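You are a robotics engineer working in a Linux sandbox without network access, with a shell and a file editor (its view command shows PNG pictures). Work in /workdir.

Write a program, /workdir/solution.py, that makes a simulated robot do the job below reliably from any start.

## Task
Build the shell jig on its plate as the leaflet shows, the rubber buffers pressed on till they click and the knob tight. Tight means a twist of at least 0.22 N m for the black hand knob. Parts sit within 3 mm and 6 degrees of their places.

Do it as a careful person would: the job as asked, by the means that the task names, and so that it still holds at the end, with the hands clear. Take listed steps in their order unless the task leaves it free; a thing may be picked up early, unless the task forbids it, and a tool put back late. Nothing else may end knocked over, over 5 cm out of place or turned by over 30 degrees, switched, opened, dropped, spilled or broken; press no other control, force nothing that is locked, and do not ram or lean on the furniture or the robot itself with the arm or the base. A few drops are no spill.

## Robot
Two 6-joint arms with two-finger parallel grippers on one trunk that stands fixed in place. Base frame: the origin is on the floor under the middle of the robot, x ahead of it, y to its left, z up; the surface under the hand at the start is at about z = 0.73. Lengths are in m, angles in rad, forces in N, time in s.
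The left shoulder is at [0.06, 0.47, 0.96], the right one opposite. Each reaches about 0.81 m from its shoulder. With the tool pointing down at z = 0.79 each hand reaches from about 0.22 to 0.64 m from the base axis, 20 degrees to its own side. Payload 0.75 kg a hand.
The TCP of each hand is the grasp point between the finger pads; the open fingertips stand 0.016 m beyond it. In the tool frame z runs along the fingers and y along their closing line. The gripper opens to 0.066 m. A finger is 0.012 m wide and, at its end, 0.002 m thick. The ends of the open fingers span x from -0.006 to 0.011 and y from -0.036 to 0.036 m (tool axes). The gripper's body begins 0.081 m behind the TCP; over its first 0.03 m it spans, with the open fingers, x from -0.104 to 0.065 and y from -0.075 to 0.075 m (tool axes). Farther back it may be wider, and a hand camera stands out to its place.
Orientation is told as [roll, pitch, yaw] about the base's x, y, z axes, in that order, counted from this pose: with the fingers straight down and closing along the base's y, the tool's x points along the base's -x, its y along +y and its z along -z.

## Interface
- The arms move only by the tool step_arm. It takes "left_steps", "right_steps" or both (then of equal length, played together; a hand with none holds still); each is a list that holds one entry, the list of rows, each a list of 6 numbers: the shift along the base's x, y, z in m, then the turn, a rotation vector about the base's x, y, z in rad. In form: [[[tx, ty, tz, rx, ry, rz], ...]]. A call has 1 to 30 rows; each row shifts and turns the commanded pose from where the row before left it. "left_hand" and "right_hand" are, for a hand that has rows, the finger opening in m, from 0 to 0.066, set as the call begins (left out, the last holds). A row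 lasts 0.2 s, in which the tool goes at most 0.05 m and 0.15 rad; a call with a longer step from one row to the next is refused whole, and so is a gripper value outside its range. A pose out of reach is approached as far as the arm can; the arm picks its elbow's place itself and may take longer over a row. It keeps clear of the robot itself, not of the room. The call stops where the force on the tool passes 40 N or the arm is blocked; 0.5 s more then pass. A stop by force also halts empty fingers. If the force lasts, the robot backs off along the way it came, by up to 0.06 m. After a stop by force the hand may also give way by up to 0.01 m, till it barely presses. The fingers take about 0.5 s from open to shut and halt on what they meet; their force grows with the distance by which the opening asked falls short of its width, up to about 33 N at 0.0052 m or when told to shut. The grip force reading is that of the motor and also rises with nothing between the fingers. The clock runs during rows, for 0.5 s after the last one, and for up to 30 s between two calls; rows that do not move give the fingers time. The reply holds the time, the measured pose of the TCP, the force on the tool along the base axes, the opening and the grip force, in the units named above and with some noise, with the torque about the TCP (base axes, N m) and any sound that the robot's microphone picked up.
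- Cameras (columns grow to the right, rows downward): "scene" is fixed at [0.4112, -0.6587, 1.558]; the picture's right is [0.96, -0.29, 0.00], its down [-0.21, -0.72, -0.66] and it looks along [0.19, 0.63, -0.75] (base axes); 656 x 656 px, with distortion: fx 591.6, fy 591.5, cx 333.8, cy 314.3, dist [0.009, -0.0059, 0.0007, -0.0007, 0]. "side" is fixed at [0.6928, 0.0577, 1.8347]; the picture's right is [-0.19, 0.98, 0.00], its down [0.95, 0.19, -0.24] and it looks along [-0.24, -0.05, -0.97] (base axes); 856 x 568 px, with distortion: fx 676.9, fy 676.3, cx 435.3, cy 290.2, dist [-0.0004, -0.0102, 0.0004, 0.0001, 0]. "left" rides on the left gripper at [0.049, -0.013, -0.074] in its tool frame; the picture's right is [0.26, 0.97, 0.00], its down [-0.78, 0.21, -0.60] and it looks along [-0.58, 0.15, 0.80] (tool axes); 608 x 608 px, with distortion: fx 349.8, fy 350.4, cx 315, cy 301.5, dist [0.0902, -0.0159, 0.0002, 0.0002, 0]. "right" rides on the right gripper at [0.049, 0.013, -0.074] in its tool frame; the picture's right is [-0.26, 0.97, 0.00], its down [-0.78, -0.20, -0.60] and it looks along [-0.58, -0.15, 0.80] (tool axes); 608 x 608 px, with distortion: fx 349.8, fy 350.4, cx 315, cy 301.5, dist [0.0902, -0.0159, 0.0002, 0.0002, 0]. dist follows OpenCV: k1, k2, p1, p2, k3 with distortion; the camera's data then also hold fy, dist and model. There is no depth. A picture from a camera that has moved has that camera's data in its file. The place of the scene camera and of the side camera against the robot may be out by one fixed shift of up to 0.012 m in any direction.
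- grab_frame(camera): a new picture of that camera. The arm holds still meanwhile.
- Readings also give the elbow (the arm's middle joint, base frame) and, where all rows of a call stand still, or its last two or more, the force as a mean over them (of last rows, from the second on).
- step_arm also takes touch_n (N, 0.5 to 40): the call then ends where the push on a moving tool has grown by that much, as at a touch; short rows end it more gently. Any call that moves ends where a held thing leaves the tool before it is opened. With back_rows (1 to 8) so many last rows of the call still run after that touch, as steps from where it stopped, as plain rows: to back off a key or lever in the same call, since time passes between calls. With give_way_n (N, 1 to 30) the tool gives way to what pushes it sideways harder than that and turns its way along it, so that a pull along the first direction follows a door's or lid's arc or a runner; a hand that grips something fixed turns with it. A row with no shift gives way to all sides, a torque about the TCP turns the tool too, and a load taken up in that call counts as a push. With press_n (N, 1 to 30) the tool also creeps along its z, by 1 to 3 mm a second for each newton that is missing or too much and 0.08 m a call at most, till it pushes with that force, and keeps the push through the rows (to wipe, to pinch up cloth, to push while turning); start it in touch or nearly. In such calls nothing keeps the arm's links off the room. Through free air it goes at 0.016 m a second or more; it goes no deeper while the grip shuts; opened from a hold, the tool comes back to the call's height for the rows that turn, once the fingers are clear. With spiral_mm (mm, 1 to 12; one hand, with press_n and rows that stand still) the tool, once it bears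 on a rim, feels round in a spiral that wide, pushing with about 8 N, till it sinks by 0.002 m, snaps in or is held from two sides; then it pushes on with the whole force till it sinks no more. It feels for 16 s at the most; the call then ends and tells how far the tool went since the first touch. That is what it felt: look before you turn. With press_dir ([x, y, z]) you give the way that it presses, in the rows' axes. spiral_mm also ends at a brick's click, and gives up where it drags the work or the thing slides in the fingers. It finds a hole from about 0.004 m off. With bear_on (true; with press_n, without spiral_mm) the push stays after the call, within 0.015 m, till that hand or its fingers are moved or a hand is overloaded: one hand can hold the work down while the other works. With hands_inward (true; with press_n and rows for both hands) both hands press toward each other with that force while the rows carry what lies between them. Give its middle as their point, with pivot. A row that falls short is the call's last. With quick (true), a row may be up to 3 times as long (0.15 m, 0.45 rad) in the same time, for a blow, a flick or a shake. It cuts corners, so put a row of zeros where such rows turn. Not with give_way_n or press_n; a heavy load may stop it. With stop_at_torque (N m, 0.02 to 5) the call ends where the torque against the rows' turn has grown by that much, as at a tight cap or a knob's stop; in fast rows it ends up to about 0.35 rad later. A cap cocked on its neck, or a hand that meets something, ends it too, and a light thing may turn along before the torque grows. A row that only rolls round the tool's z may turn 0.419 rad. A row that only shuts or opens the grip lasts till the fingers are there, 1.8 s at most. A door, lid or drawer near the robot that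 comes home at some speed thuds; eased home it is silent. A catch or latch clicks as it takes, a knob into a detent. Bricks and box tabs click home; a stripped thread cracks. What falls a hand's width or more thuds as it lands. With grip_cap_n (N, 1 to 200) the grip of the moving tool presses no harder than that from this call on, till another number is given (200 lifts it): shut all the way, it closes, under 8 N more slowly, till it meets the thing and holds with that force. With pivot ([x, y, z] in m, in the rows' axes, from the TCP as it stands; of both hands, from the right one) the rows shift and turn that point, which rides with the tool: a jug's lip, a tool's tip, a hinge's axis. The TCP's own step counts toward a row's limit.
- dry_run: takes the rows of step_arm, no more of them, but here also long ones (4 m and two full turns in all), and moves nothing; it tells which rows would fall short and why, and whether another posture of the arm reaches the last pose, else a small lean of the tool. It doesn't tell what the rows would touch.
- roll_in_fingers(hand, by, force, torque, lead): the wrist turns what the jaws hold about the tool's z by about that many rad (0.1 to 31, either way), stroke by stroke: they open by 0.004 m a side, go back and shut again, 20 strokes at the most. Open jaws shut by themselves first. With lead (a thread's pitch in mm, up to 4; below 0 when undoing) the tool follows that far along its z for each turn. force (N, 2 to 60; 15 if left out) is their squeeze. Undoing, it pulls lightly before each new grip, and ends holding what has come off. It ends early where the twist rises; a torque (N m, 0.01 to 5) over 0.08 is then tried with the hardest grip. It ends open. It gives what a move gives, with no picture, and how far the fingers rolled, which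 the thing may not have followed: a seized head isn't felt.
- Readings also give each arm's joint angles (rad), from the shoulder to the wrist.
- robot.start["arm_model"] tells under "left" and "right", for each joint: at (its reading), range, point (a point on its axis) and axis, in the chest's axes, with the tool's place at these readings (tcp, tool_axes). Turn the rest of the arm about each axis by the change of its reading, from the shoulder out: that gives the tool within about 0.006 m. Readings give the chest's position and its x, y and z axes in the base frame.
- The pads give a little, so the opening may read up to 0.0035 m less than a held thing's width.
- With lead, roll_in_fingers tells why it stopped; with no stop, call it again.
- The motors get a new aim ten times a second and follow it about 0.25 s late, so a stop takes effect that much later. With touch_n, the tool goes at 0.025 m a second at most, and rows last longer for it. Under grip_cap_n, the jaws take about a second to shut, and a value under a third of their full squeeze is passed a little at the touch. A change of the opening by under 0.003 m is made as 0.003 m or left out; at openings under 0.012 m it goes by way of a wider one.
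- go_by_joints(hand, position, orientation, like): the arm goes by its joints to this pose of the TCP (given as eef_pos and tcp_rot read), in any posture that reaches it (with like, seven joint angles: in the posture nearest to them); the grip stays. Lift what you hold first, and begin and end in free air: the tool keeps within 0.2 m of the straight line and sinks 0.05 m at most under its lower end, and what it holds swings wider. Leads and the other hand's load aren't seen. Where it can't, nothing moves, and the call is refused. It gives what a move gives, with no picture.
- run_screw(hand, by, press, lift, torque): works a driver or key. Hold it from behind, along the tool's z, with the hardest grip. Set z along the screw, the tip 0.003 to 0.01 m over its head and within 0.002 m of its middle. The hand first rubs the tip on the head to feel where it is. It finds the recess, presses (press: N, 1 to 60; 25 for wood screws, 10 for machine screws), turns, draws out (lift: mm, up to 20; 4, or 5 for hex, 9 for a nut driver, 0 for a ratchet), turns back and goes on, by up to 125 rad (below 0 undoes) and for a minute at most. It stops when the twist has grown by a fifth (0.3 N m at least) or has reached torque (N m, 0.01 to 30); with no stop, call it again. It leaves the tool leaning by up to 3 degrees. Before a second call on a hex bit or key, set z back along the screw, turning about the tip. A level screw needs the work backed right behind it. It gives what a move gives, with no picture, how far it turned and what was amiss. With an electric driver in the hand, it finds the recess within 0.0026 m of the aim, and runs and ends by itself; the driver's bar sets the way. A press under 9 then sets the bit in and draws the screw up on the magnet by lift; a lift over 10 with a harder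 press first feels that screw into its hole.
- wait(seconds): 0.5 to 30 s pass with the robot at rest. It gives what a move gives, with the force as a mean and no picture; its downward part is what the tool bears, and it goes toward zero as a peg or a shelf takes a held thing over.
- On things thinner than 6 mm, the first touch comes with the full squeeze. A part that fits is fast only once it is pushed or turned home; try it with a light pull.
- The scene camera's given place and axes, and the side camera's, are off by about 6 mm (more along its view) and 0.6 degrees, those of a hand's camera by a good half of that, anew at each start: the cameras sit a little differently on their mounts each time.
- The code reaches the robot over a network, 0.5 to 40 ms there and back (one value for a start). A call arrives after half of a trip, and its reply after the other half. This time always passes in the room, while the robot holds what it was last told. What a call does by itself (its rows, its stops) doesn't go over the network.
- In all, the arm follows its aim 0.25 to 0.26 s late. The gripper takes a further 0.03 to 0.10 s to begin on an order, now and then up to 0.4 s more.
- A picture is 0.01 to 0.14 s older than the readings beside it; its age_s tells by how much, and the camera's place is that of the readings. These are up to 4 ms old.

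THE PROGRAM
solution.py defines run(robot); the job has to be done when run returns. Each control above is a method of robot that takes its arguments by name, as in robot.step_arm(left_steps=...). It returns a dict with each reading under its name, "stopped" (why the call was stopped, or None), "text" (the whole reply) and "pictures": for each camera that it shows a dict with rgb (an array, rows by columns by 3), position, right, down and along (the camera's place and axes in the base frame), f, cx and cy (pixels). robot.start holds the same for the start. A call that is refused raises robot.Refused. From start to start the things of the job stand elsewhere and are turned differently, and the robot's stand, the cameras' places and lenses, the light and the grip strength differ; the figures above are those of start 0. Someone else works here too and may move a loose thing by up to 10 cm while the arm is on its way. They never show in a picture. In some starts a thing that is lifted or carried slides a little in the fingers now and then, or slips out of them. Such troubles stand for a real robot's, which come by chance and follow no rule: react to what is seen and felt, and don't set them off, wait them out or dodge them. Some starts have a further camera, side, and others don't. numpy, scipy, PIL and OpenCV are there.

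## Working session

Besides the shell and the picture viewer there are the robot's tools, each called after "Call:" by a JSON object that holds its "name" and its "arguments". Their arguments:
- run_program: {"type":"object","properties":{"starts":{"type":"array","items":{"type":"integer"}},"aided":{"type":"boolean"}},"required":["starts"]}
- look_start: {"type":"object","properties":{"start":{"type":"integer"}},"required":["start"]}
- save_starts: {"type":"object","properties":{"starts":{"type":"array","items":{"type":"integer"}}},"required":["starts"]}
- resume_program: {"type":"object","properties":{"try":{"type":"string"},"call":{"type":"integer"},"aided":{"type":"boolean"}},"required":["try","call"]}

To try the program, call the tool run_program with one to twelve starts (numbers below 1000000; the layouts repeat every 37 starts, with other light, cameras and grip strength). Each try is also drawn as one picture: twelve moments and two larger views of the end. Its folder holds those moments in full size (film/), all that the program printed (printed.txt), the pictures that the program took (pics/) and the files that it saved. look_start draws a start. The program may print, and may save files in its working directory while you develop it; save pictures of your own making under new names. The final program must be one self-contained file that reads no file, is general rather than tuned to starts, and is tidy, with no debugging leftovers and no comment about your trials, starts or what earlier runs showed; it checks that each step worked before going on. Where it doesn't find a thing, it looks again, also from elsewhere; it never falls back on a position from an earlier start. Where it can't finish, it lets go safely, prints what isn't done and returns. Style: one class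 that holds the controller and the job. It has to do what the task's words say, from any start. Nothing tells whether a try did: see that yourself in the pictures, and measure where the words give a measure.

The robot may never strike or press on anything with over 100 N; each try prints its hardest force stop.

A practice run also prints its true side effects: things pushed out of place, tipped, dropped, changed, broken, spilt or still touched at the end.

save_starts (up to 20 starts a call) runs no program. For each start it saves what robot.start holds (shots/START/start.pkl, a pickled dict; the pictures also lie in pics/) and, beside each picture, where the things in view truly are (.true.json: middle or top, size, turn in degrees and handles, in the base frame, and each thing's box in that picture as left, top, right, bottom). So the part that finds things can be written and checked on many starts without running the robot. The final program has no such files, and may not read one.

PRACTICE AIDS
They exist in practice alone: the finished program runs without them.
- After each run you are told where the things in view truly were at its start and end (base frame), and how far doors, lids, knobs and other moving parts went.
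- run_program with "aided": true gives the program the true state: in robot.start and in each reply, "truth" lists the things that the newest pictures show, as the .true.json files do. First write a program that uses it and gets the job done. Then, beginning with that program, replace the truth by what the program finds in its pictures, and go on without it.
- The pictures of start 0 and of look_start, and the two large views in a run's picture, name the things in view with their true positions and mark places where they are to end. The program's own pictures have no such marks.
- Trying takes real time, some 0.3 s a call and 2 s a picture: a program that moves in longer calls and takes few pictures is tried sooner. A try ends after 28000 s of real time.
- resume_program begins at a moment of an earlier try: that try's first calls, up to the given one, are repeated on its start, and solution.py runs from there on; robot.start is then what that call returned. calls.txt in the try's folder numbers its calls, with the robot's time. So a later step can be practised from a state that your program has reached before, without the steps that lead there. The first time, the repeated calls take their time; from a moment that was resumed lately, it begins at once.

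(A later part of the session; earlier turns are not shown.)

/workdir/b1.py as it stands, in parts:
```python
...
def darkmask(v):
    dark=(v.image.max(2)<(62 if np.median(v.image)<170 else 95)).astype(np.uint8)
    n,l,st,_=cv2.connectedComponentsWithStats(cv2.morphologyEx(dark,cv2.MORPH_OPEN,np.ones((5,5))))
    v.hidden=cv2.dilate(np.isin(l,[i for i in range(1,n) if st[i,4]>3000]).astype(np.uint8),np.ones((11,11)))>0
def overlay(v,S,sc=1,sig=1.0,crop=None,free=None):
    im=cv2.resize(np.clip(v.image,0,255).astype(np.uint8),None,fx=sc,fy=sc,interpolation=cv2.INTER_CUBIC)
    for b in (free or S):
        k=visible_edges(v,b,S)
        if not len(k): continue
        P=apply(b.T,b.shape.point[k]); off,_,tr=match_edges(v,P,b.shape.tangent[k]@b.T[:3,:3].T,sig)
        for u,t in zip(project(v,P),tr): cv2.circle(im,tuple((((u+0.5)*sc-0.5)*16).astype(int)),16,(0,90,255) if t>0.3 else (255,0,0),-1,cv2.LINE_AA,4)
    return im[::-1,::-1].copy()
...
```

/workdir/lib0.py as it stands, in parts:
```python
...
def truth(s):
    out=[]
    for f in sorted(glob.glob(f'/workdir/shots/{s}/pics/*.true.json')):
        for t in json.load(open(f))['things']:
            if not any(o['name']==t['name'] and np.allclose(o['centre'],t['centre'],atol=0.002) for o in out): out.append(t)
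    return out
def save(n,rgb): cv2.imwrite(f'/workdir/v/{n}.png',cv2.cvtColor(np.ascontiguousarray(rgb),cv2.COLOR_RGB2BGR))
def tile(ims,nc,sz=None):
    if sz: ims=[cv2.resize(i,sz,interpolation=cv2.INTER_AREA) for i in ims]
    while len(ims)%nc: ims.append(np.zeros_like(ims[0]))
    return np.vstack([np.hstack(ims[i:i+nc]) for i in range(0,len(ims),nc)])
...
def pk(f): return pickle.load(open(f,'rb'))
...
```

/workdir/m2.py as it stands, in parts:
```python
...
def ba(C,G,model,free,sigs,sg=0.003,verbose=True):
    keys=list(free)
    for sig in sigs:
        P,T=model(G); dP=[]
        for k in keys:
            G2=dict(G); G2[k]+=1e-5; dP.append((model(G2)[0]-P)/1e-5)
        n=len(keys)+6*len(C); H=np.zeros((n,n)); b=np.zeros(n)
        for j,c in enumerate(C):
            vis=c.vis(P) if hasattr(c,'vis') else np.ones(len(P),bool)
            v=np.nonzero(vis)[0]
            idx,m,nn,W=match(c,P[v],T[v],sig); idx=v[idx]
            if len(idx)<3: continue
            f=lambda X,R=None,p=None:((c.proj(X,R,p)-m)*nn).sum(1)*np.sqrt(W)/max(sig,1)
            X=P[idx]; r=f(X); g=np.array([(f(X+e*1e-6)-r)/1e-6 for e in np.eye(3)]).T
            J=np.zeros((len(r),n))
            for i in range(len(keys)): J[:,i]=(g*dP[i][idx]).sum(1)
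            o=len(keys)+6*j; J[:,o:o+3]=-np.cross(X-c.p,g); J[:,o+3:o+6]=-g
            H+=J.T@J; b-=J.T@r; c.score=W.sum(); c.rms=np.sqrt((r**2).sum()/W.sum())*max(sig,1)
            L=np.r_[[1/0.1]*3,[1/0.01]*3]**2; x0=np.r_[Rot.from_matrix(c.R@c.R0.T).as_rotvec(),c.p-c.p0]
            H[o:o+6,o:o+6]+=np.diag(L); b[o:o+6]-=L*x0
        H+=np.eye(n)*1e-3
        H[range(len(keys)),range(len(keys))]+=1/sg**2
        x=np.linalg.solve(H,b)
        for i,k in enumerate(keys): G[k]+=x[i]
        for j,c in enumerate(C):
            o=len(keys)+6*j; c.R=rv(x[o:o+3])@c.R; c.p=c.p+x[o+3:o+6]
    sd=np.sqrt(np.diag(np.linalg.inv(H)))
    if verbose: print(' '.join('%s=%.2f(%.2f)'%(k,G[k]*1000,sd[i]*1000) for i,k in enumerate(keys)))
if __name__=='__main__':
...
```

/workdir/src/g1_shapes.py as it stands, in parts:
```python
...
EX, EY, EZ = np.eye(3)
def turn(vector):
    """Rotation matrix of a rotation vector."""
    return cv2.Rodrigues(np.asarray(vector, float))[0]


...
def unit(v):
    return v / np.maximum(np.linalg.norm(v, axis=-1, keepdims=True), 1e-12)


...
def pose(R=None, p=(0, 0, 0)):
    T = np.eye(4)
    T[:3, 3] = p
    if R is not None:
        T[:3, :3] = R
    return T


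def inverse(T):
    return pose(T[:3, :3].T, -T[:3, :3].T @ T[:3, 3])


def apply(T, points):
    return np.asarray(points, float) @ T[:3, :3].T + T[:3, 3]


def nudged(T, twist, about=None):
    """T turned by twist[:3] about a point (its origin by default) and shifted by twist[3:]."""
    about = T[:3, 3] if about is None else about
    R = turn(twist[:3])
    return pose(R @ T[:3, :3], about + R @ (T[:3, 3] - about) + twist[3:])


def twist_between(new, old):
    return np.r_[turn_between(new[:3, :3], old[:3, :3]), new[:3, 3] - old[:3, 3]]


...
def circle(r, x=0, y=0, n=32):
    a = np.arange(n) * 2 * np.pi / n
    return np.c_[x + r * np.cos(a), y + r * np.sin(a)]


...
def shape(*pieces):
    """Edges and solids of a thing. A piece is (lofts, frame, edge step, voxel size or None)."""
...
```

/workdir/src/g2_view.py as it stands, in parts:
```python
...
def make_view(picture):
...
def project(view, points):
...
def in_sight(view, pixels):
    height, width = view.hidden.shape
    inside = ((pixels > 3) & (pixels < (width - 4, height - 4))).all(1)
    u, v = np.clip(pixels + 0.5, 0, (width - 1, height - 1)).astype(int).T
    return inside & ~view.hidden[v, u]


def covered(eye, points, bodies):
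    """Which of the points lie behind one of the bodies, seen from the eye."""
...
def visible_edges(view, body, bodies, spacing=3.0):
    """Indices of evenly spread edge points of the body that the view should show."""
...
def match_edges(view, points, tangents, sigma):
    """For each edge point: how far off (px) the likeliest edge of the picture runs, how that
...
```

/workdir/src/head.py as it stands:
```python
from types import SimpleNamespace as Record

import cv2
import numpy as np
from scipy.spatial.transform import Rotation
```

```bash
cd /workdir; cat > src/g3_arm.py <<'E'
# ---------------------------------------------------------------- the arms
SHOULDER = {'left': np.array([0.06, 0.47, 0.96]), 'right': np.array([0.06, -0.47, 0.96])}
MIRROR = {'left': np.array([-1, 1, 1, -1, 1, -1]), 'right': np.ones(6)}
AXES = np.array([EZ, EY, EY, EZ, EY, EZ])
LINKS = np.array([(0, 0, 0), (0, 0, 0), (0.0595, 0, 0.3), (0, 0, 0.3), (0, 0, 0), (0, 0, 0)])
UPPER_ARM, FOREARM, WRIST_TO_TCP = np.linalg.norm(LINKS[2]), LINKS[3, 2], 0.1997

# What is unknown of an arm: where its joints read zero, how they sag, where its base and its hand sit,
# and a small rest that changes from move to move.
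ZERO, SAG, BASE, TOOL, REST = np.s_[:6], np.s_[6:12], np.s_[12:15], np.s_[15:21], np.s_[21:27]
ERROR_SPREAD = np.r_[[0.04] * 6, 0, [0.004] * 2, [0.01] * 3, [0.012] * 3, [0.008] * 3, [0.001] * 3,
                     [0.001] * 3, [0.0005] * 3]


def chain(side, q):
    """The TCP's pose, and each joint's axis and place, at the joint angles q."""
    R, p, axes, places = np.eye(3), SHOULDER[side], [], []
    for angle, axis, link in zip(q, AXES, LINKS):
        p = p + R @ link
        R = R @ turn(axis * angle)
        axes.append(R @ axis)
        places.append(p)
    return pose(R, p + WRIST_TO_TCP * R[:, 2]), np.array(axes), np.array(places)


def joints_for(side, T):
    """Joint angles that bring the TCP to T, or as near as the stretched arm gets."""
    x, y, z = T[:3, 3] - WRIST_TO_TCP * T[:3, 2] - SHOULDER[side]
    far = (x * x + y * y + z * z - UPPER_ARM ** 2 - FOREARM ** 2) / (2 * UPPER_ARM * FOREARM)
    bend, kink = np.arccos(np.clip(far, -1, 1)), np.arctan2(LINKS[2, 0], LINKS[2, 2])
    waist = np.arctan2(y, x)
    lift = np.arctan2(np.hypot(x, y), z) - np.arctan2(FOREARM * np.sin(bend), UPPER_ARM + FOREARM * np.cos(bend))
    R = (turn(EZ * waist) @ turn(EY * (lift + bend))).T @ T[:3, :3]
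    return np.array([waist, lift - kink, bend + kink, np.arctan2(R[1, 2], R[0, 2]),
                     np.arccos(np.clip(R[2, 2], -1, 1)), np.arctan2(R[2, 1], -R[2, 0])])


def torques(side, q, point, force):
    """The joint torques that push with a force at a point."""
    _, axes, places = chain(side, q)
    return np.cross(axes, point - places) @ force


def weight_torques(side, q, load=0.0):
    """The joint torques that carry the arm and a load (kg) in its hand."""
    T, axes, places = chain(side, q)
    masses = ((places[1:3].mean(0), 0.8, 2), (places[2:4].mean(0), 0.75, 3),
              (apply(T, (-0.025, 0, -0.11)), 0.75, 6), (apply(T, (0, 0, 0.05)), load, 6))
    return sum(9.81 * mass * np.cross(axes, at - places)[:, 2] * (np.arange(6) < borne_by)
               for at, mass, borne_by in masses)


def true_hand(side, q, error, load=0.0):
    """Where the hand truly is when the joints read q."""
    T = chain(side, q + error[ZERO] - error[SAG] * weight_torques(side, q, load))[0]
    T = T @ nudged(np.eye(4), error[TOOL] + error[REST])
    return pose(T[:3, :3], T[:3, 3] + error[BASE])


def joints_to_read(side, T, error, load=0.0):
    """What the joints read when the hand truly is at T."""
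    T = pose(T[:3, :3], T[:3, 3] - error[BASE]) @ inverse(nudged(np.eye(4), error[TOOL] + error[REST]))
    q = joints_for(side, T) - error[ZERO]
    return q + error[SAG] * weight_torques(side, q, load)


def error_slopes(side, q, error, load, about):
    """How the hand turns about a point and shifts with each of the arm's errors."""
    T, axes, places = chain(side, q + error[ZERO])
    about = about - error[BASE]
    joints = np.c_[axes, np.cross(axes, about - places)]
    own = T[:3, :3].T
    tool = np.r_[np.c_[own, np.cross(own, about - T[:3, 3])], np.c_[0 * own, own]]
    return np.r_[joints, -joints * weight_torques(side, q, load)[:, None], np.eye(6)[3:], tool, tool].T
E
cat > dev.py <<'E'
import pickle,glob,time
for f in ['head','g1_shapes','g2_view','g3_arm']: exec(open(f'/workdir/src/{f}.py').read())
from lib0 import save,tile,pk,load,truth
np.set_printoptions(linewidth=200,suppress=True)
def readq(r,h): return np.array(r[h+'_joint angles'])[[0,1,3,4,5,6]]*MIRROR[h]
E
cat > ba.py <<'E'
from dev import *
import b1
from b1 import board,longrib,crossrib,darkmask,overlay
G=dict(b1.G); G.update(ts=93,La=121.2,Lh=130.9,la=85.1,lh=117.2,ta=98,th_=135)
F,M,NOM=pk('fing.pkl')
def scene(G,vox=True): return b1.scene(G,vox)
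pics=[]
for run,s,cams,idx,good in(('006_start0',0,pk('cams2.pkl'),range(35),[i for i in range(35) if i!=21 and not 23<=i<=30]),('007_start6',6,pk('cams7.pkl'),range(73),list(range(0,30))+list(range(34,64)))):
    for i in idx:
        d=pk(f'runs/{run}/p{i:03d}.pkl'); h=d['cam']
        if h not in SHOULDER or (s==6 and i in(30,31,32,33,64,65,66,67)): continue
        v=make_view(d); darkmask(v)
        pics.append(Record(v=v,h=h,s=s,i=i,q=readq(d['read'],h),key=(s,h),T0=pose(*cams[i]) if i in good else None,rest=np.zeros(6)))
keys=sorted({p.key for p in pics}); E={k:np.zeros(27) for k in keys}
def cam(p):
    e=E[p.key].copy(); e[REST]=p.rest; return true_hand(p.h,p.q,e)@M[p.key]
SP=np.maximum(ERROR_SPREAD,1e-7)
for k in keys:
    for it in range(4):
        X=[np.diag(1/SP[:21])];y=[-E[k][:21]/SP[:21]]; W=np.r_[[1/0.003]*3,[1/0.0015]*3]; R=[]
        for p in pics:
            if p.key==k and p.T0 is not None:
                T=cam(p); r=twist_between(p.T0,T); R.append(r); w=1/np.sqrt(1+((r*W)**2).sum()/10) if it>1 else 1
                X.append(error_slopes(p.h,p.q,E[k],0,T[:3,3])[:,:21]*W[:,None]*w); y.append(r*W*w)
        E[k][:21]+=np.linalg.lstsq(np.vstack(X),np.concatenate(y),rcond=None)[0]
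    print(k,len(R),(np.std(R,0)*1000).round(1),(E[k][:21]*1000).round(1))
pickle.dump((pics,E,G),open('ba0.pkl','wb'))
S=scene(G); ims=[]
for p in pics:
    if (p.s,p.i) in((0,24),(0,26),(0,28),(6,69),(6,71),(6,72)): p.v.T=cam(p); ims.append(overlay(p.v,S,1))
save('a',tile(ims,3))
E
python3 ba.py
```

```text
(0, 'left') 4 [2.2 4.5 4.1 1.5 1.5 1. ] [   6.2   -3.1   -1.7  -44.1  -28.4 -109.4    0.     0.9   -0.2    0.1   -3.9    0.    -1.6    6.3    3.7    4.    -2.1   -4.4    0.1    0.    -0. ]
(0, 'right') 22 [4.5 8.1 5.  2.3 1.5 2.6] [  7.7  -3.    1.7 -32.7  10.6   5.9  -0.    0.6   1.    0.   -6.    0.1   3.    1.3   0.5  -0.2   3.8   0.2   0.2  -0.2  -0.2]
(6, 'left') 30 [2.5 3.8 3.1 1.3 1.4 1.9] [  9.5  -1.5   8.6 -11.9 -31.6  -4.    0.    0.1  -0.3   1.1 -10.6  -0.5  -7.4  -2.8   4.    4.2  -3.4  -0.2   1.6   0.6  -0.7]
(6, 'right') 30 [1.8 3.  2.2 1.2 1.2 1.2] [  5.6 -16.4  20.4 -10.1  18.1 -12.7  -0.    1.7  -1.1   5.   -0.6  -1.2   9.8   3.5   4.   -0.1  -3.8  -0.5   2.3   0.5  -1.5]
```

View /workdir/v/a.png

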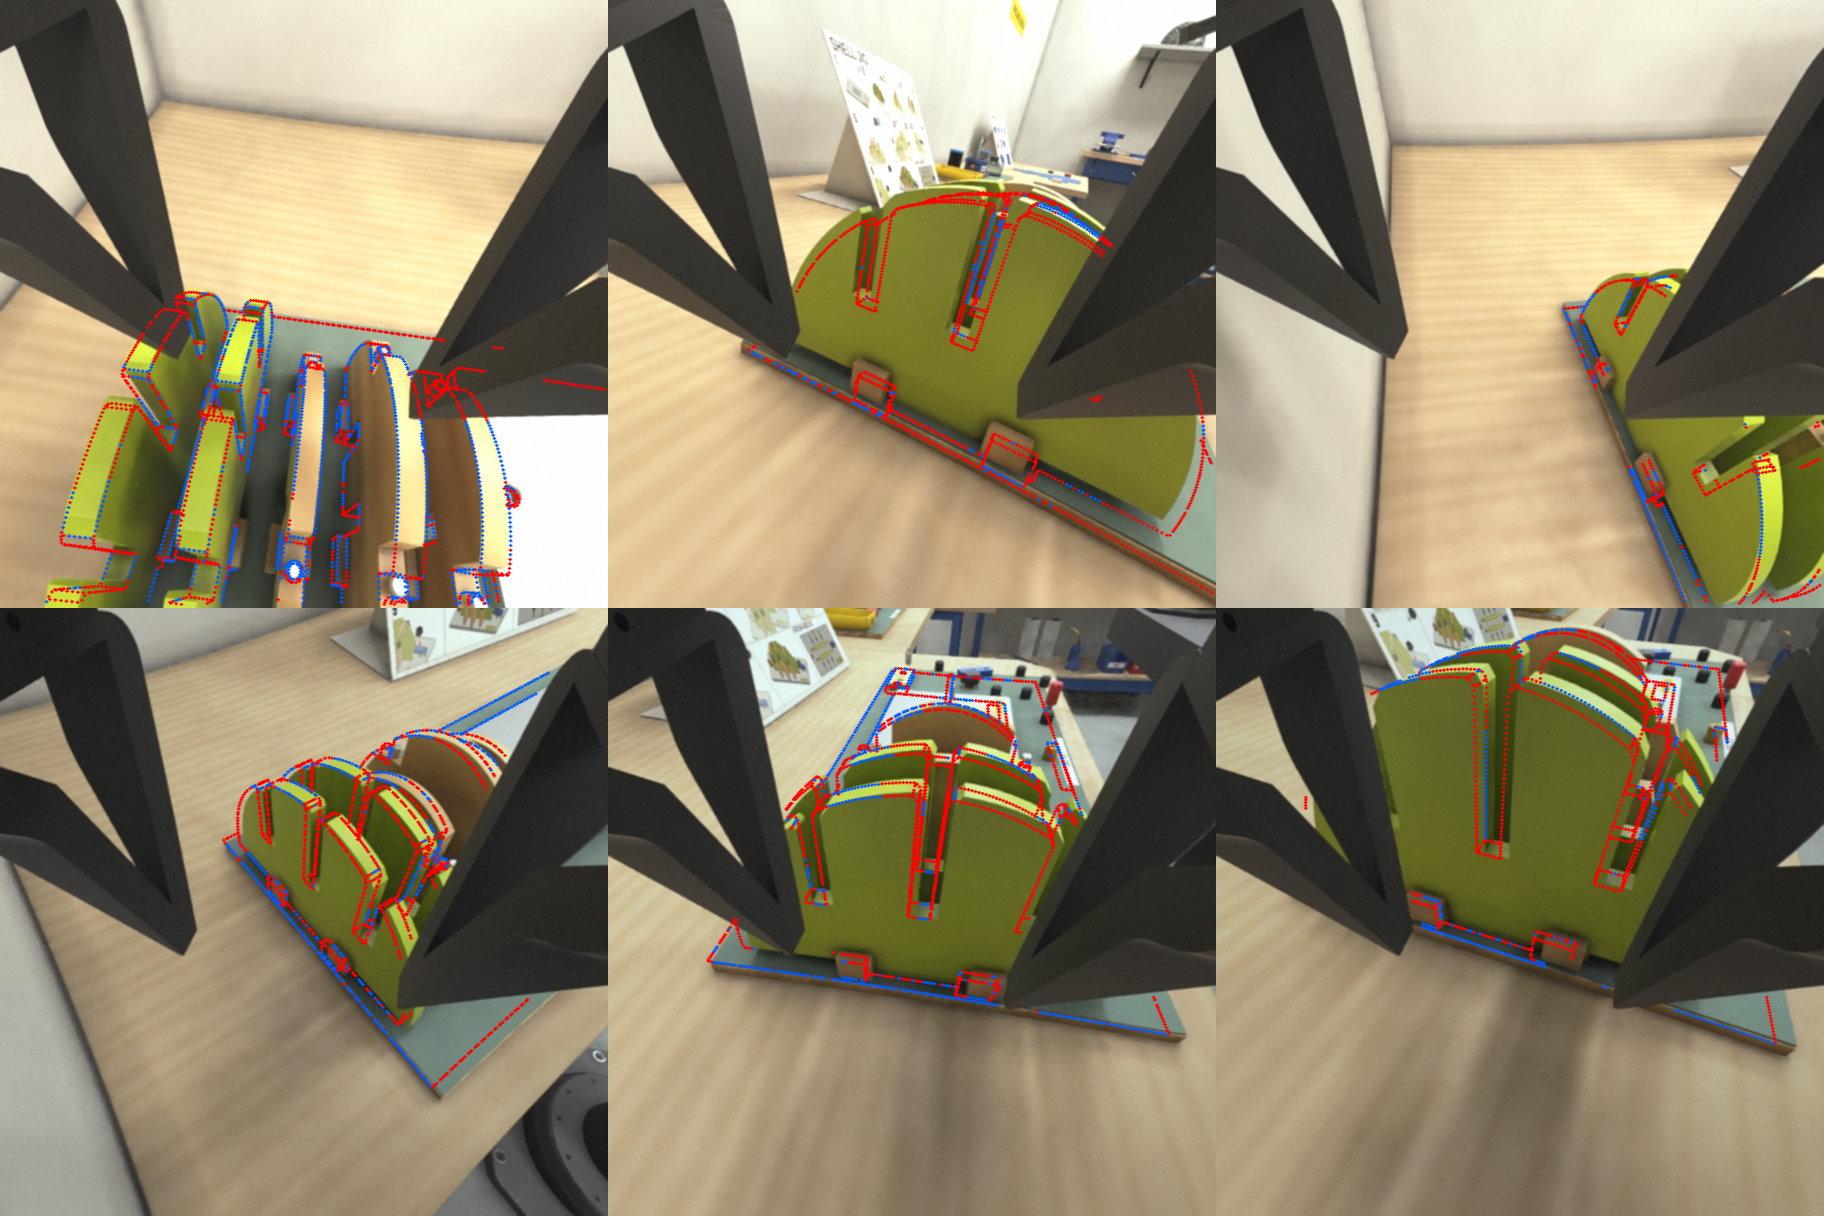

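```bash
cd /workdir; cat > ba2.py <<'E'
from dev import *
import b1,sys
from b1 import overlay,scene
pics,E,G=pk('ba0.pkl'); F,M,NOM=pk('fing.pkl'); keys=sorted(E)
SP=np.maximum(ERROR_SPREAD,1e-7); RS=np.r_[[0.0015]*3,[0.0008]*3]
def cam(p):
    e=E[p.key].copy(); e[REST]=p.rest; return true_hand(p.h,p.q,e)@M[p.key]
for p in pics:
    if p.T0 is not None:
        H=true_hand(p.h,p.q,E[p.key]); D=inverse(H)@p.T0@inverse(M[p.key]); p.rest=twist_between(D,np.eye(4))
gk=[k for k in G if k not in('La','Lh','la','lh','ta','th_','nh0','rx','ry','Lth','Csw_')]
G0=dict(G)
for it,sig in enumerate([5,4,3,3,2,2,1.5,1.5,1,1,1,1,1,1]):
    S=scene(G); D=[]
    for k in gk:
        S2=scene({**G,k:G[k]+1e-7},False); D.append([(a.shape.point-b.shape.point)/1e-7 if a.shape.point.shape==b.shape.point.shape else 0*b.shape.point for a,b in zip(S2,S)])
    D=[np.stack([d[j] for d in D],2) for j in range(len(S))]
    ng=len(gk); n=ng+21*len(keys)+6*len(pics); H=np.zeros((n,n)); b=np.zeros(n); tot=cnt=ss=0
    for ip,p in enumerate(pics):
        v=p.v; v.T=cam(p); A=error_slopes(p.h,p.q,E[p.key],0,v.T[:3,3]); o=ng+21*keys.index(p.key); o2=ng+21*len(keys)+6*ip
        c=np.r_[np.arange(ng),o+np.arange(21),o2+np.arange(6)]; pt=pc=0
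        for j,body in enumerate(S):
            k=visible_edges(v,body,S)
            if not len(k): continue
            P=apply(body.T,body.shape.point[k]); off,sl,tr=match_edges(v,P,body.shape.tangent[k],sig); w=np.sqrt(tr)/sig/3
            J=np.c_[np.einsum('ni,nik->nk',sl,D[j][k])*(it>1),np.c_[-np.cross(P-v.T[:3,3],sl),-sl]@A]*w[:,None]
            H[np.ix_(c,c)]+=J.T@J; b[c]+=J.T@(off*w); pt+=tr.sum(); pc+=len(k); ss+=(tr*off**2).sum()
        p.score=pt/max(pc,1); p.n=pt; tot+=pt;cnt+=pc
        H[range(o2,o2+6),range(o2,o2+6)]+=1/RS**2; b[o2:o2+6]-=p.rest/RS**2
    for j,k in enumerate(keys):
        o=ng+21*j; H[range(o,o+21),range(o,o+21)]+=1/SP[:21]**2; b[o:o+21]-=E[k][:21]/SP[:21]**2
    H[range(ng),range(ng)]+=1/2**2
    x=np.linalg.solve(H,b)
    for j,k in enumerate(gk): G[k]+=x[j]
    for j,k in enumerate(keys): E[k][:21]+=x[ng+21*j:][:21]
    for ip,p in enumerate(pics): p.rest=p.rest+x[ng+21*len(keys)+6*ip:][:6]
    print(sig,round(tot/cnt,3),round(np.sqrt(ss/tot),3),flush=True)
sd=np.sqrt(np.diag(np.linalg.inv(H)))
print(' '.join('%s=%.2f(%.2f)'%(k,G[k],sd[j]) for j,k in enumerate(gk)))
for k in keys: print(k,(E[k][:21]*1000).round(1),(np.std([p.rest for p in pics if p.key==k and p.n>50],0)*1000).round(2))
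print([(p.s,p.i,round(p.score,2)) for p in pics if p.score<0.3])
for p in pics: p.v.T=cam(p)
pickle.dump((pics,E,G),open('ba1.pkl','wb'))
E
time python3 ba2.py
```

```text
5 0.61 2.553
4 0.652 1.851
3 0.686 1.456
3 0.693 1.228
2 0.723 0.896
2 0.728 0.834
1.5 0.735 0.722
1.5 0.736 0.697
1 0.726 0.584
1 0.728 0.551
1 0.728 0.54
1 0.728 0.536
1 0.728 0.533
1 0.728 0.533
px=99.72(0.05) py0=-203.48(0.12) py1=170.53(0.09) pz=14.44(0.05) pr=7.97(0.24) sx=24.05(0.02) sw=6.54(0.02) sl=61.28(0.06) sc=0.21(0.02) sd=9.88(0.06) hy=148.53(0.14) hr=4.97(0.08) ey=-186.80(0.14) er=3.85(0.06) ty=-158.34(0.10) tr=3.78(0.04) th=42.20(0.13) lx0=-88.50(0.06) lx1=-70.55(0.06) ly0=-188.01(0.14) ly1=-112.97(0.12) mx0=-176.50(0.07) mx1=138.38(0.10) my0=-403.89(0.26) my1=404.82(0.12) bx0=84.91(0.14) bx1=124.72(0.22) by0=-374.86(0.28) by1=-245.34(0.21) bz=11.54(0.10) kx1=-162.15(0.07) ky0=-75.31(0.13) ky1=75.87(0.29) b1r=5.14(0.16) b2r=4.25(0.14) b1y=-270.43(0.28) b2y=-344.89(0.30) bhx=104.12(0.22) cx0=33.14(0.10) cx1=56.86(0.12) cw0=7.08(0.12) cw1=13.47(0.08) ch=21.60(0.11) Ltab=58.59(0.47) Lsb=54.78(0.16) Lsw=6.31(0.04) Ly=61.89(0.06) Lc=2.92(0.10) lw=42.94(0.09) ls=72.12(0.10) lp=56.03(0.13) tw=51.80(0.22) ts=94.74(0.12) tp=60.99(0.25) pgr=3.48(0.09) pgh=9.78(0.16) Csw=6.58(0.07) Csh=55.81(0.19)
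(0, 'left') [  11.5   -6.1    6.3  -34.1  -39.8 -109.6    0.     0.4   -0.4   -2.2    0.3   -0.5   -5.7    1.5    1.4    5.4    2.2   -4.4    0.7   -0.6    0.1] [0.72 0.85 0.7  0.41 0.39 0.52]
(0, 'right') [  9.4  -7.2   6.8 -36.8  11.   10.2   0.    0.7  -0.1   1.3  -3.1   0.3   4.5   1.6  -0.5   0.2  -0.5   0.4   0.6   0.2  -1. ] [0.83 0.78 1.18 0.82 0.66 0.83]
(6, 'left') [  3.1  -1.3   3.6  -7.8 -34.5 -12.1   0.    0.3  -1.4  -5.2   6.5  -3.2  -6.7  -0.2   1.3   0.7   0.8  -0.5   0.8   0.3  -1. ] [0.7  0.83 0.67 0.46 0.51 0.75]
(6, 'right') [  6.   -5.8  10.3 -13.4  18.9 -12.7   0.    0.6  -2.    0.3   1.2   2.3   6.2   0.9   0.4   2.4  -1.1  -0.5   1.3   0.3  -1.2] [0.55 0.79 0.67 0.41 0.45 0.54]
[]
real	0m37.328s
user	1m4.722s
sys	0m1.406s
```

```bash
cd /workdir; cat >> dev.py <<'E'
def zoom(v,c,half,n=400,S=None,up=None):
    "virtual camera from the same eye looking at c; half = half width (m) at c"
    z=unit(c-v.T[:3,3]); u=EZ if up is None else np.array(up,float); x=unit(np.cross(z,u)); y=np.cross(z,x)
    g=(np.arange(n)+0.5-n/2)/(n/2)*half; P=c+g[None,:,None]*x+g[:,None,None]*y
    uv=project(v,P.reshape(-1,3)).reshape(n,n,2).astype(np.float32)
    im=np.clip(cv2.remap(v.image,uv[...,0],uv[...,1],cv2.INTER_CUBIC),0,255).astype(np.uint8)
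    d=np.linalg.norm(c-v.T[:3,3])
    for b in S or []:
        k=visible_edges(v,b,S,1.5); Q=apply(b.T,b.shape.point[k])-v.T[:3,3]
        for q in Q:
            u=np.array([q@x,q@y])/(q@z)*d/half*n/2+n/2-0.5
            if abs(u-n/2).max()<n/2: cv2.circle(im,tuple((u*16).astype(int)),14,(255,0,0),-1,cv2.LINE_AA,4)
    return im
def label(im,t):
    im=np.ascontiguousarray(im); cv2.putText(im,str(t),(3,14),0,0.5,(0,0,255),1); return im
E
cat > t.py <<'E'
from dev import *
from b1 import scene
pics,E,G=pk('ba1.pkl'); S=scene(G); B=S[0].T; ims=[]
for c,half in(((24,-55,14),0.014),((0,-172,30),0.03),((0,148,14),0.012),((-66,216,78),0.025),((-34,216,30),0.04)):
    c=apply(B,np.array(c)/1000); L=[p for p in pics if in_sight(p.v,project(p.v,c[None]))[0] and not covered(p.v.T[:3,3],(c+unit(p.v.T[:3,3]-c)*0.015)[None],S)[0]]
    L.sort(key=lambda p:np.linalg.norm(p.v.T[:3,3]-c))
    ims+=[label(zoom(p.v,c,half,300,S if j%2 else None),(p.s,p.i)) for p in L[:3] for j in(0,1)]
save('a',tile(ims,6))
E
python3 t.py
```

```text
(no output)
```

View /workdir/v/a.png

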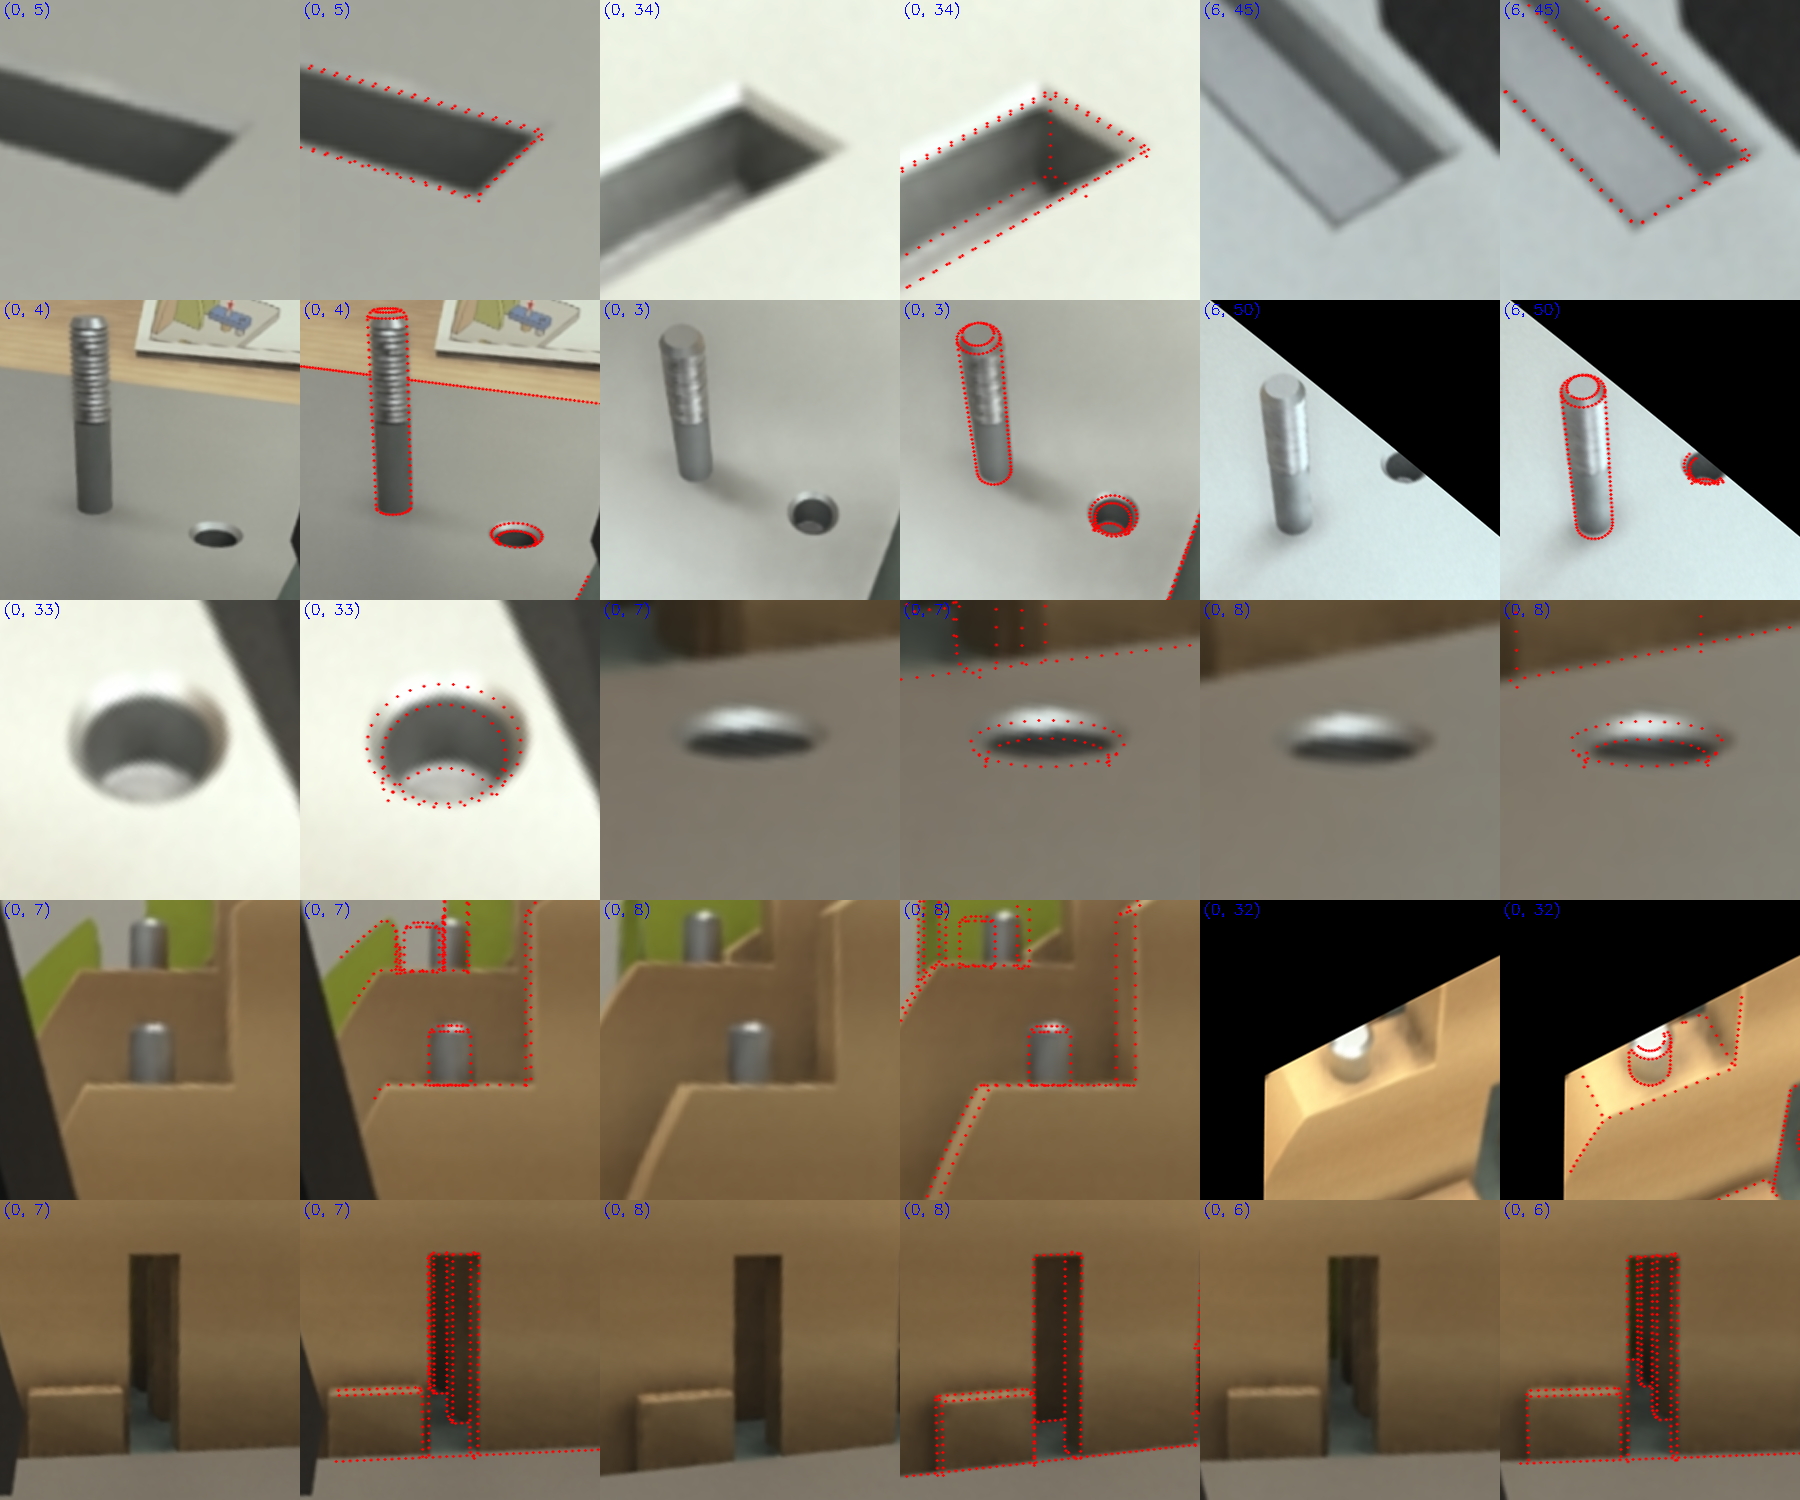

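```bash
cd /workdir; sed -e "s/pk('ba0.pkl')/pk('ba1.pkl'); G.update(sc=1.2,sw=6.4,sl=60.4,pz=14,hy=149.5,hr=5.2,er=4.2,tp=52,tw=39,ty=-159,Ltab=60,tr=4,px=100,sd=10.5)/" -e "s/if p.T0 is not None/if False/" -e "s/'Csw_')/'Csw_','sc')/" -e "s/\[5,4,3,3,2,2,1.5,1.5,1,1,1,1,1,1\]/[2,2,1.5,1.5,1,1,1,1,0.8,0.8,0.8,0.8]/" -e "s/open('ba1.pkl'/open('ba2.pkl'/" -e "s/w=np.sqrt(tr)\/sig\/3/w=np.sqrt(tr)\/sig\/3*np.minimum(1,0.15\/np.linalg.norm(P-v.T[:3,3],axis=1))/" ba2.py > ba3.py; python3 ba3.py | tail -7; sed -i 's/ba1.pkl/ba2.pkl/' t.py; sed -i 's/((-34,216,30),0.04)/((-10,216+43*4+6,125),0.025)/' t.py; python3 t.py
```

```text
0.8 0.703 0.448
px=99.98(0.07) py0=-203.35(0.16) py1=170.19(0.14) pz=14.72(0.07) pr=8.07(0.30) sx=24.10(0.03) sw=6.44(0.02) sl=60.70(0.08) sd=10.71(0.07) hy=148.32(0.18) hr=5.19(0.11) ey=-186.44(0.17) er=4.17(0.07) ty=-158.41(0.14) tr=3.89(0.04) th=41.20(0.14) lx0=-88.93(0.08) lx1=-70.98(0.07) ly0=-187.86(0.17) ly1=-112.87(0.14) mx0=-176.51(0.10) mx1=138.56(0.17) my0=-404.13(0.35) my1=405.17(0.17) bx0=84.88(0.22) bx1=124.73(0.33) by0=-375.19(0.37) by1=-245.54(0.30) bz=11.66(0.13) kx1=-162.25(0.10) ky0=-75.21(0.17) ky1=75.61(0.43) b1r=5.25(0.16) b2r=4.29(0.14) b1y=-270.80(0.35) b2y=-345.15(0.36) bhx=103.95(0.29) cx0=33.13(0.16) cx1=56.94(0.19) cw0=7.10(0.19) cw1=13.49(0.13) ch=21.50(0.19) Ltab=58.68(0.66) Lsb=54.58(0.21) Lsw=6.32(0.04) Ly=61.98(0.08) Lc=3.01(0.12) lw=42.95(0.15) ls=72.10(0.17) lp=56.00(0.19) tw=42.87(0.18) ts=94.87(0.21) tp=50.38(0.42) pgr=3.69(0.12) pgh=10.00(0.26) Csw=6.53(0.12) Csh=55.76(0.34)
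(0, 'left') [  10.6   -0.1   -0.8  -33.4  -40.3 -110.4    0.    -0.1    1.     0.6   -1.    -0.1   -6.9    1.5    2.2    4.4    0.6   -4.4    0.6   -0.2    0.3] [0.26 0.42 0.35 0.45 0.37 0.42]
(0, 'right') [  9.4   1.4   0.6 -36.4  10.8   9.9   0.    0.2   0.6   2.7  -3.    0.1   3.4   1.7   0.8   1.6  -2.1   0.4   1.   -0.4  -0.9] [0.52 0.68 0.73 0.65 0.63 0.89]
(6, 'left') [  2.7   5.1  -4.2  -7.3 -34.4 -12.6   0.   -0.3   0.4   1.    3.7  -1.8  -7.4   0.4   1.6  -1.1  -1.6  -0.5   0.6  -0.   -0.8] [0.29 0.42 0.33 0.31 0.33 0.39]
(6, 'right') [  4.7  -0.3   6.1 -15.4  16.8 -13.1   0.    0.3  -1.5   0.3   0.9   0.6   3.8   0.9   1.3   2.7  -1.9  -0.5   1.    0.1  -0.8] [0.3  0.4  0.38 0.27 0.29 0.33]
[]
```

View /workdir/v/a.png

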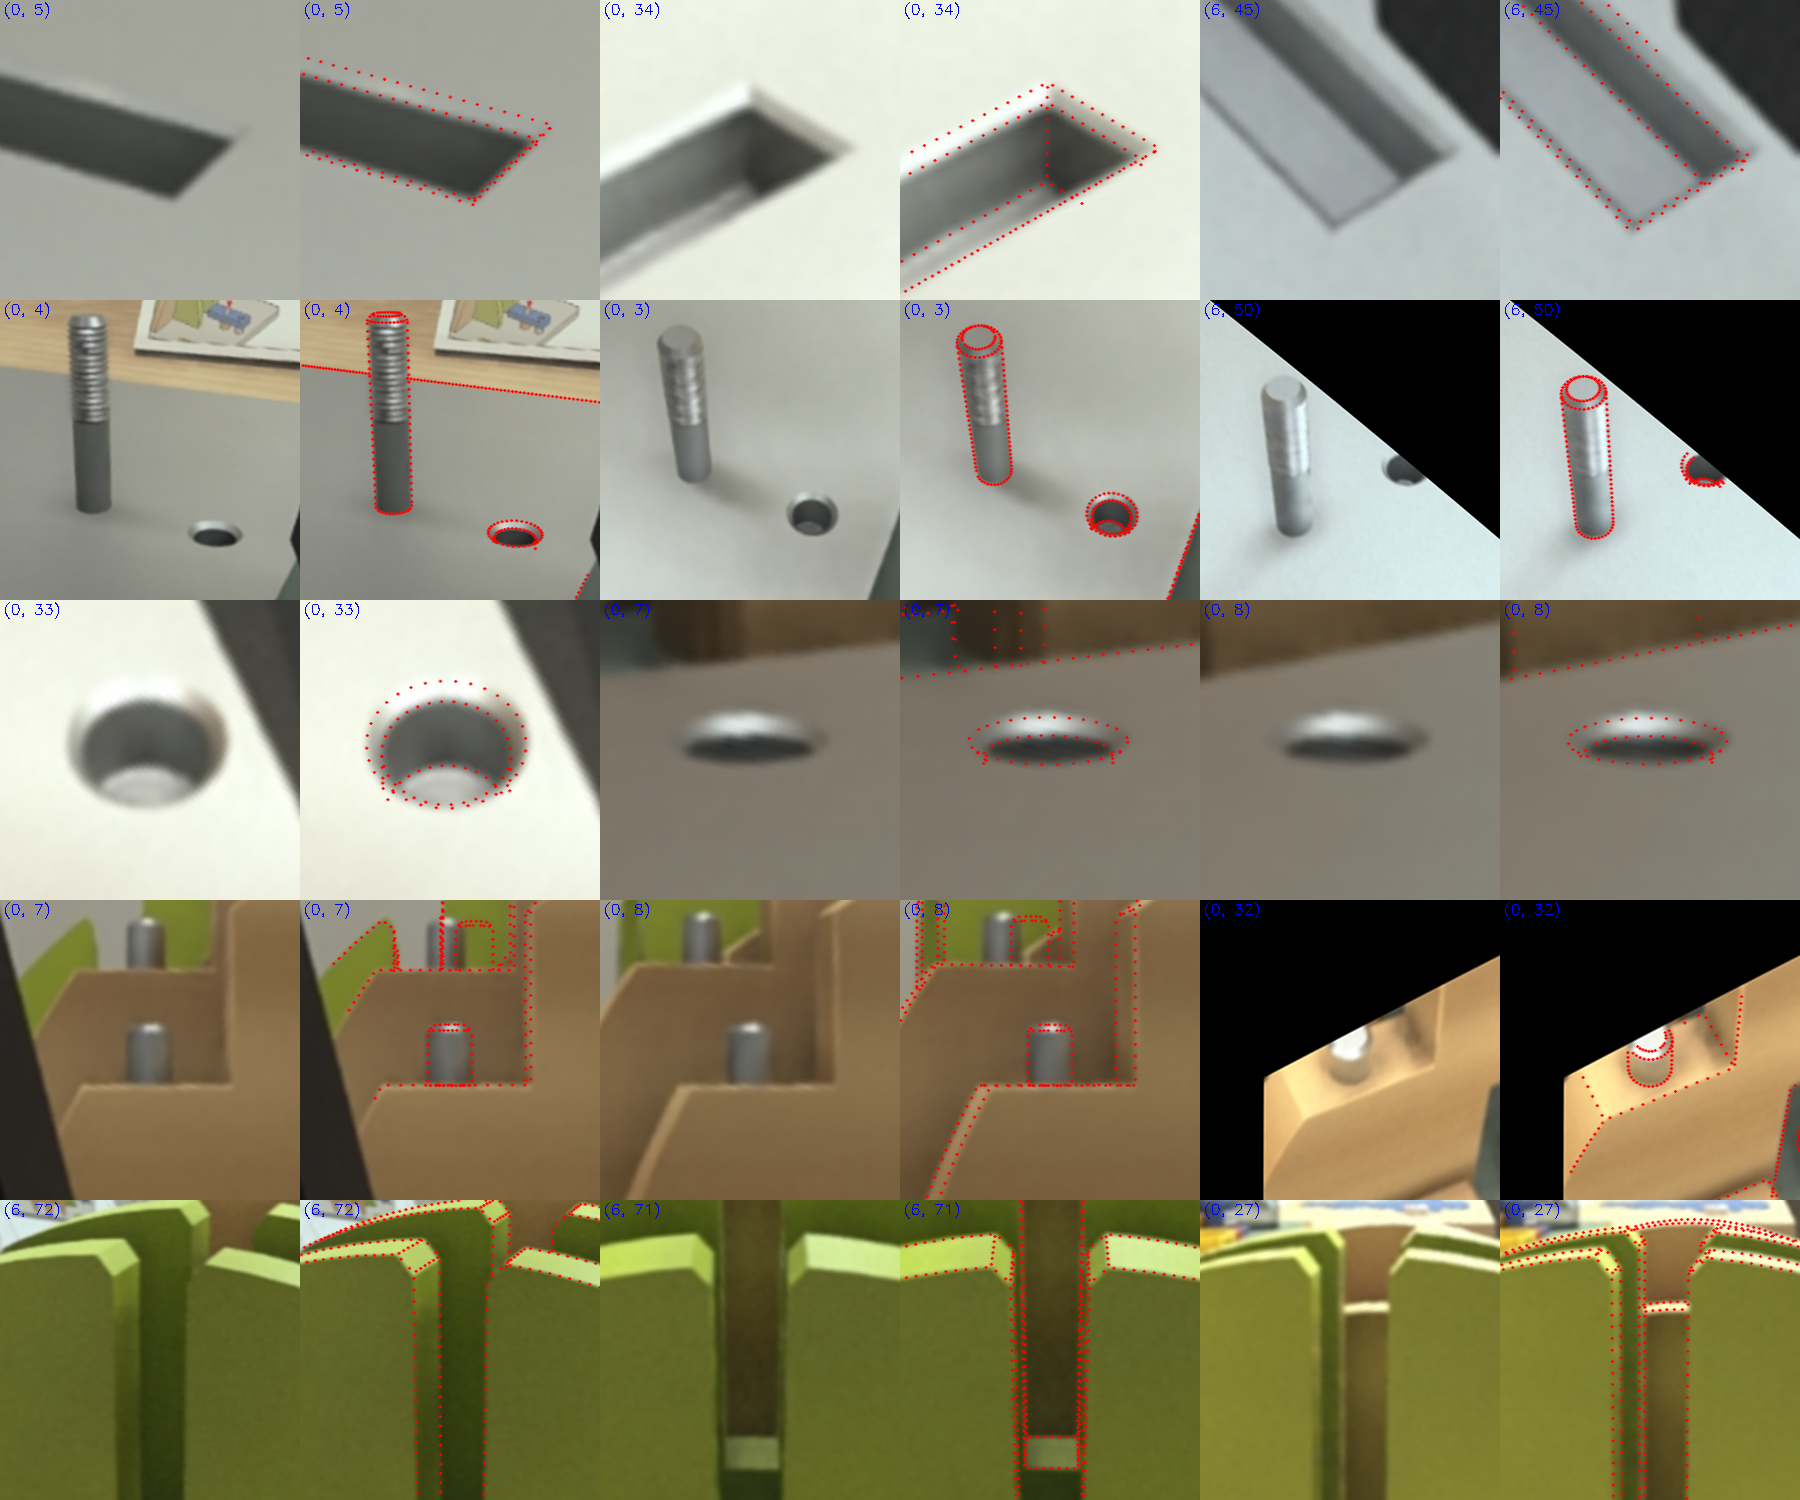

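```bash
cd /workdir
cat > t.py <<'E'
from dev import *
pics,E,G=pk('ba2.pkl'); ims=[]
for t in truth(0)[5:10]+truth(0)[15:]+truth(0)[10:11]:
    c=np.array(t['centre']); L=[p for p in pics if p.s==0 and in_sight(p.v,project(p.v,c[None]))[0]]
    L.sort(key=lambda p:np.linalg.norm(p.v.T[:3,3]-c))
    ims+=[label(zoom(p.v,c,0.04 if 'strap' in t['name'] else 0.025,300),(p.i,int(np.degrees(np.arcsin(unit(p.v.T[:3,3]-c)[2]))))) for p in L[:3]]
save('a',tile(ims,6))
E
python3 t.py
```

```text
(no output)
```

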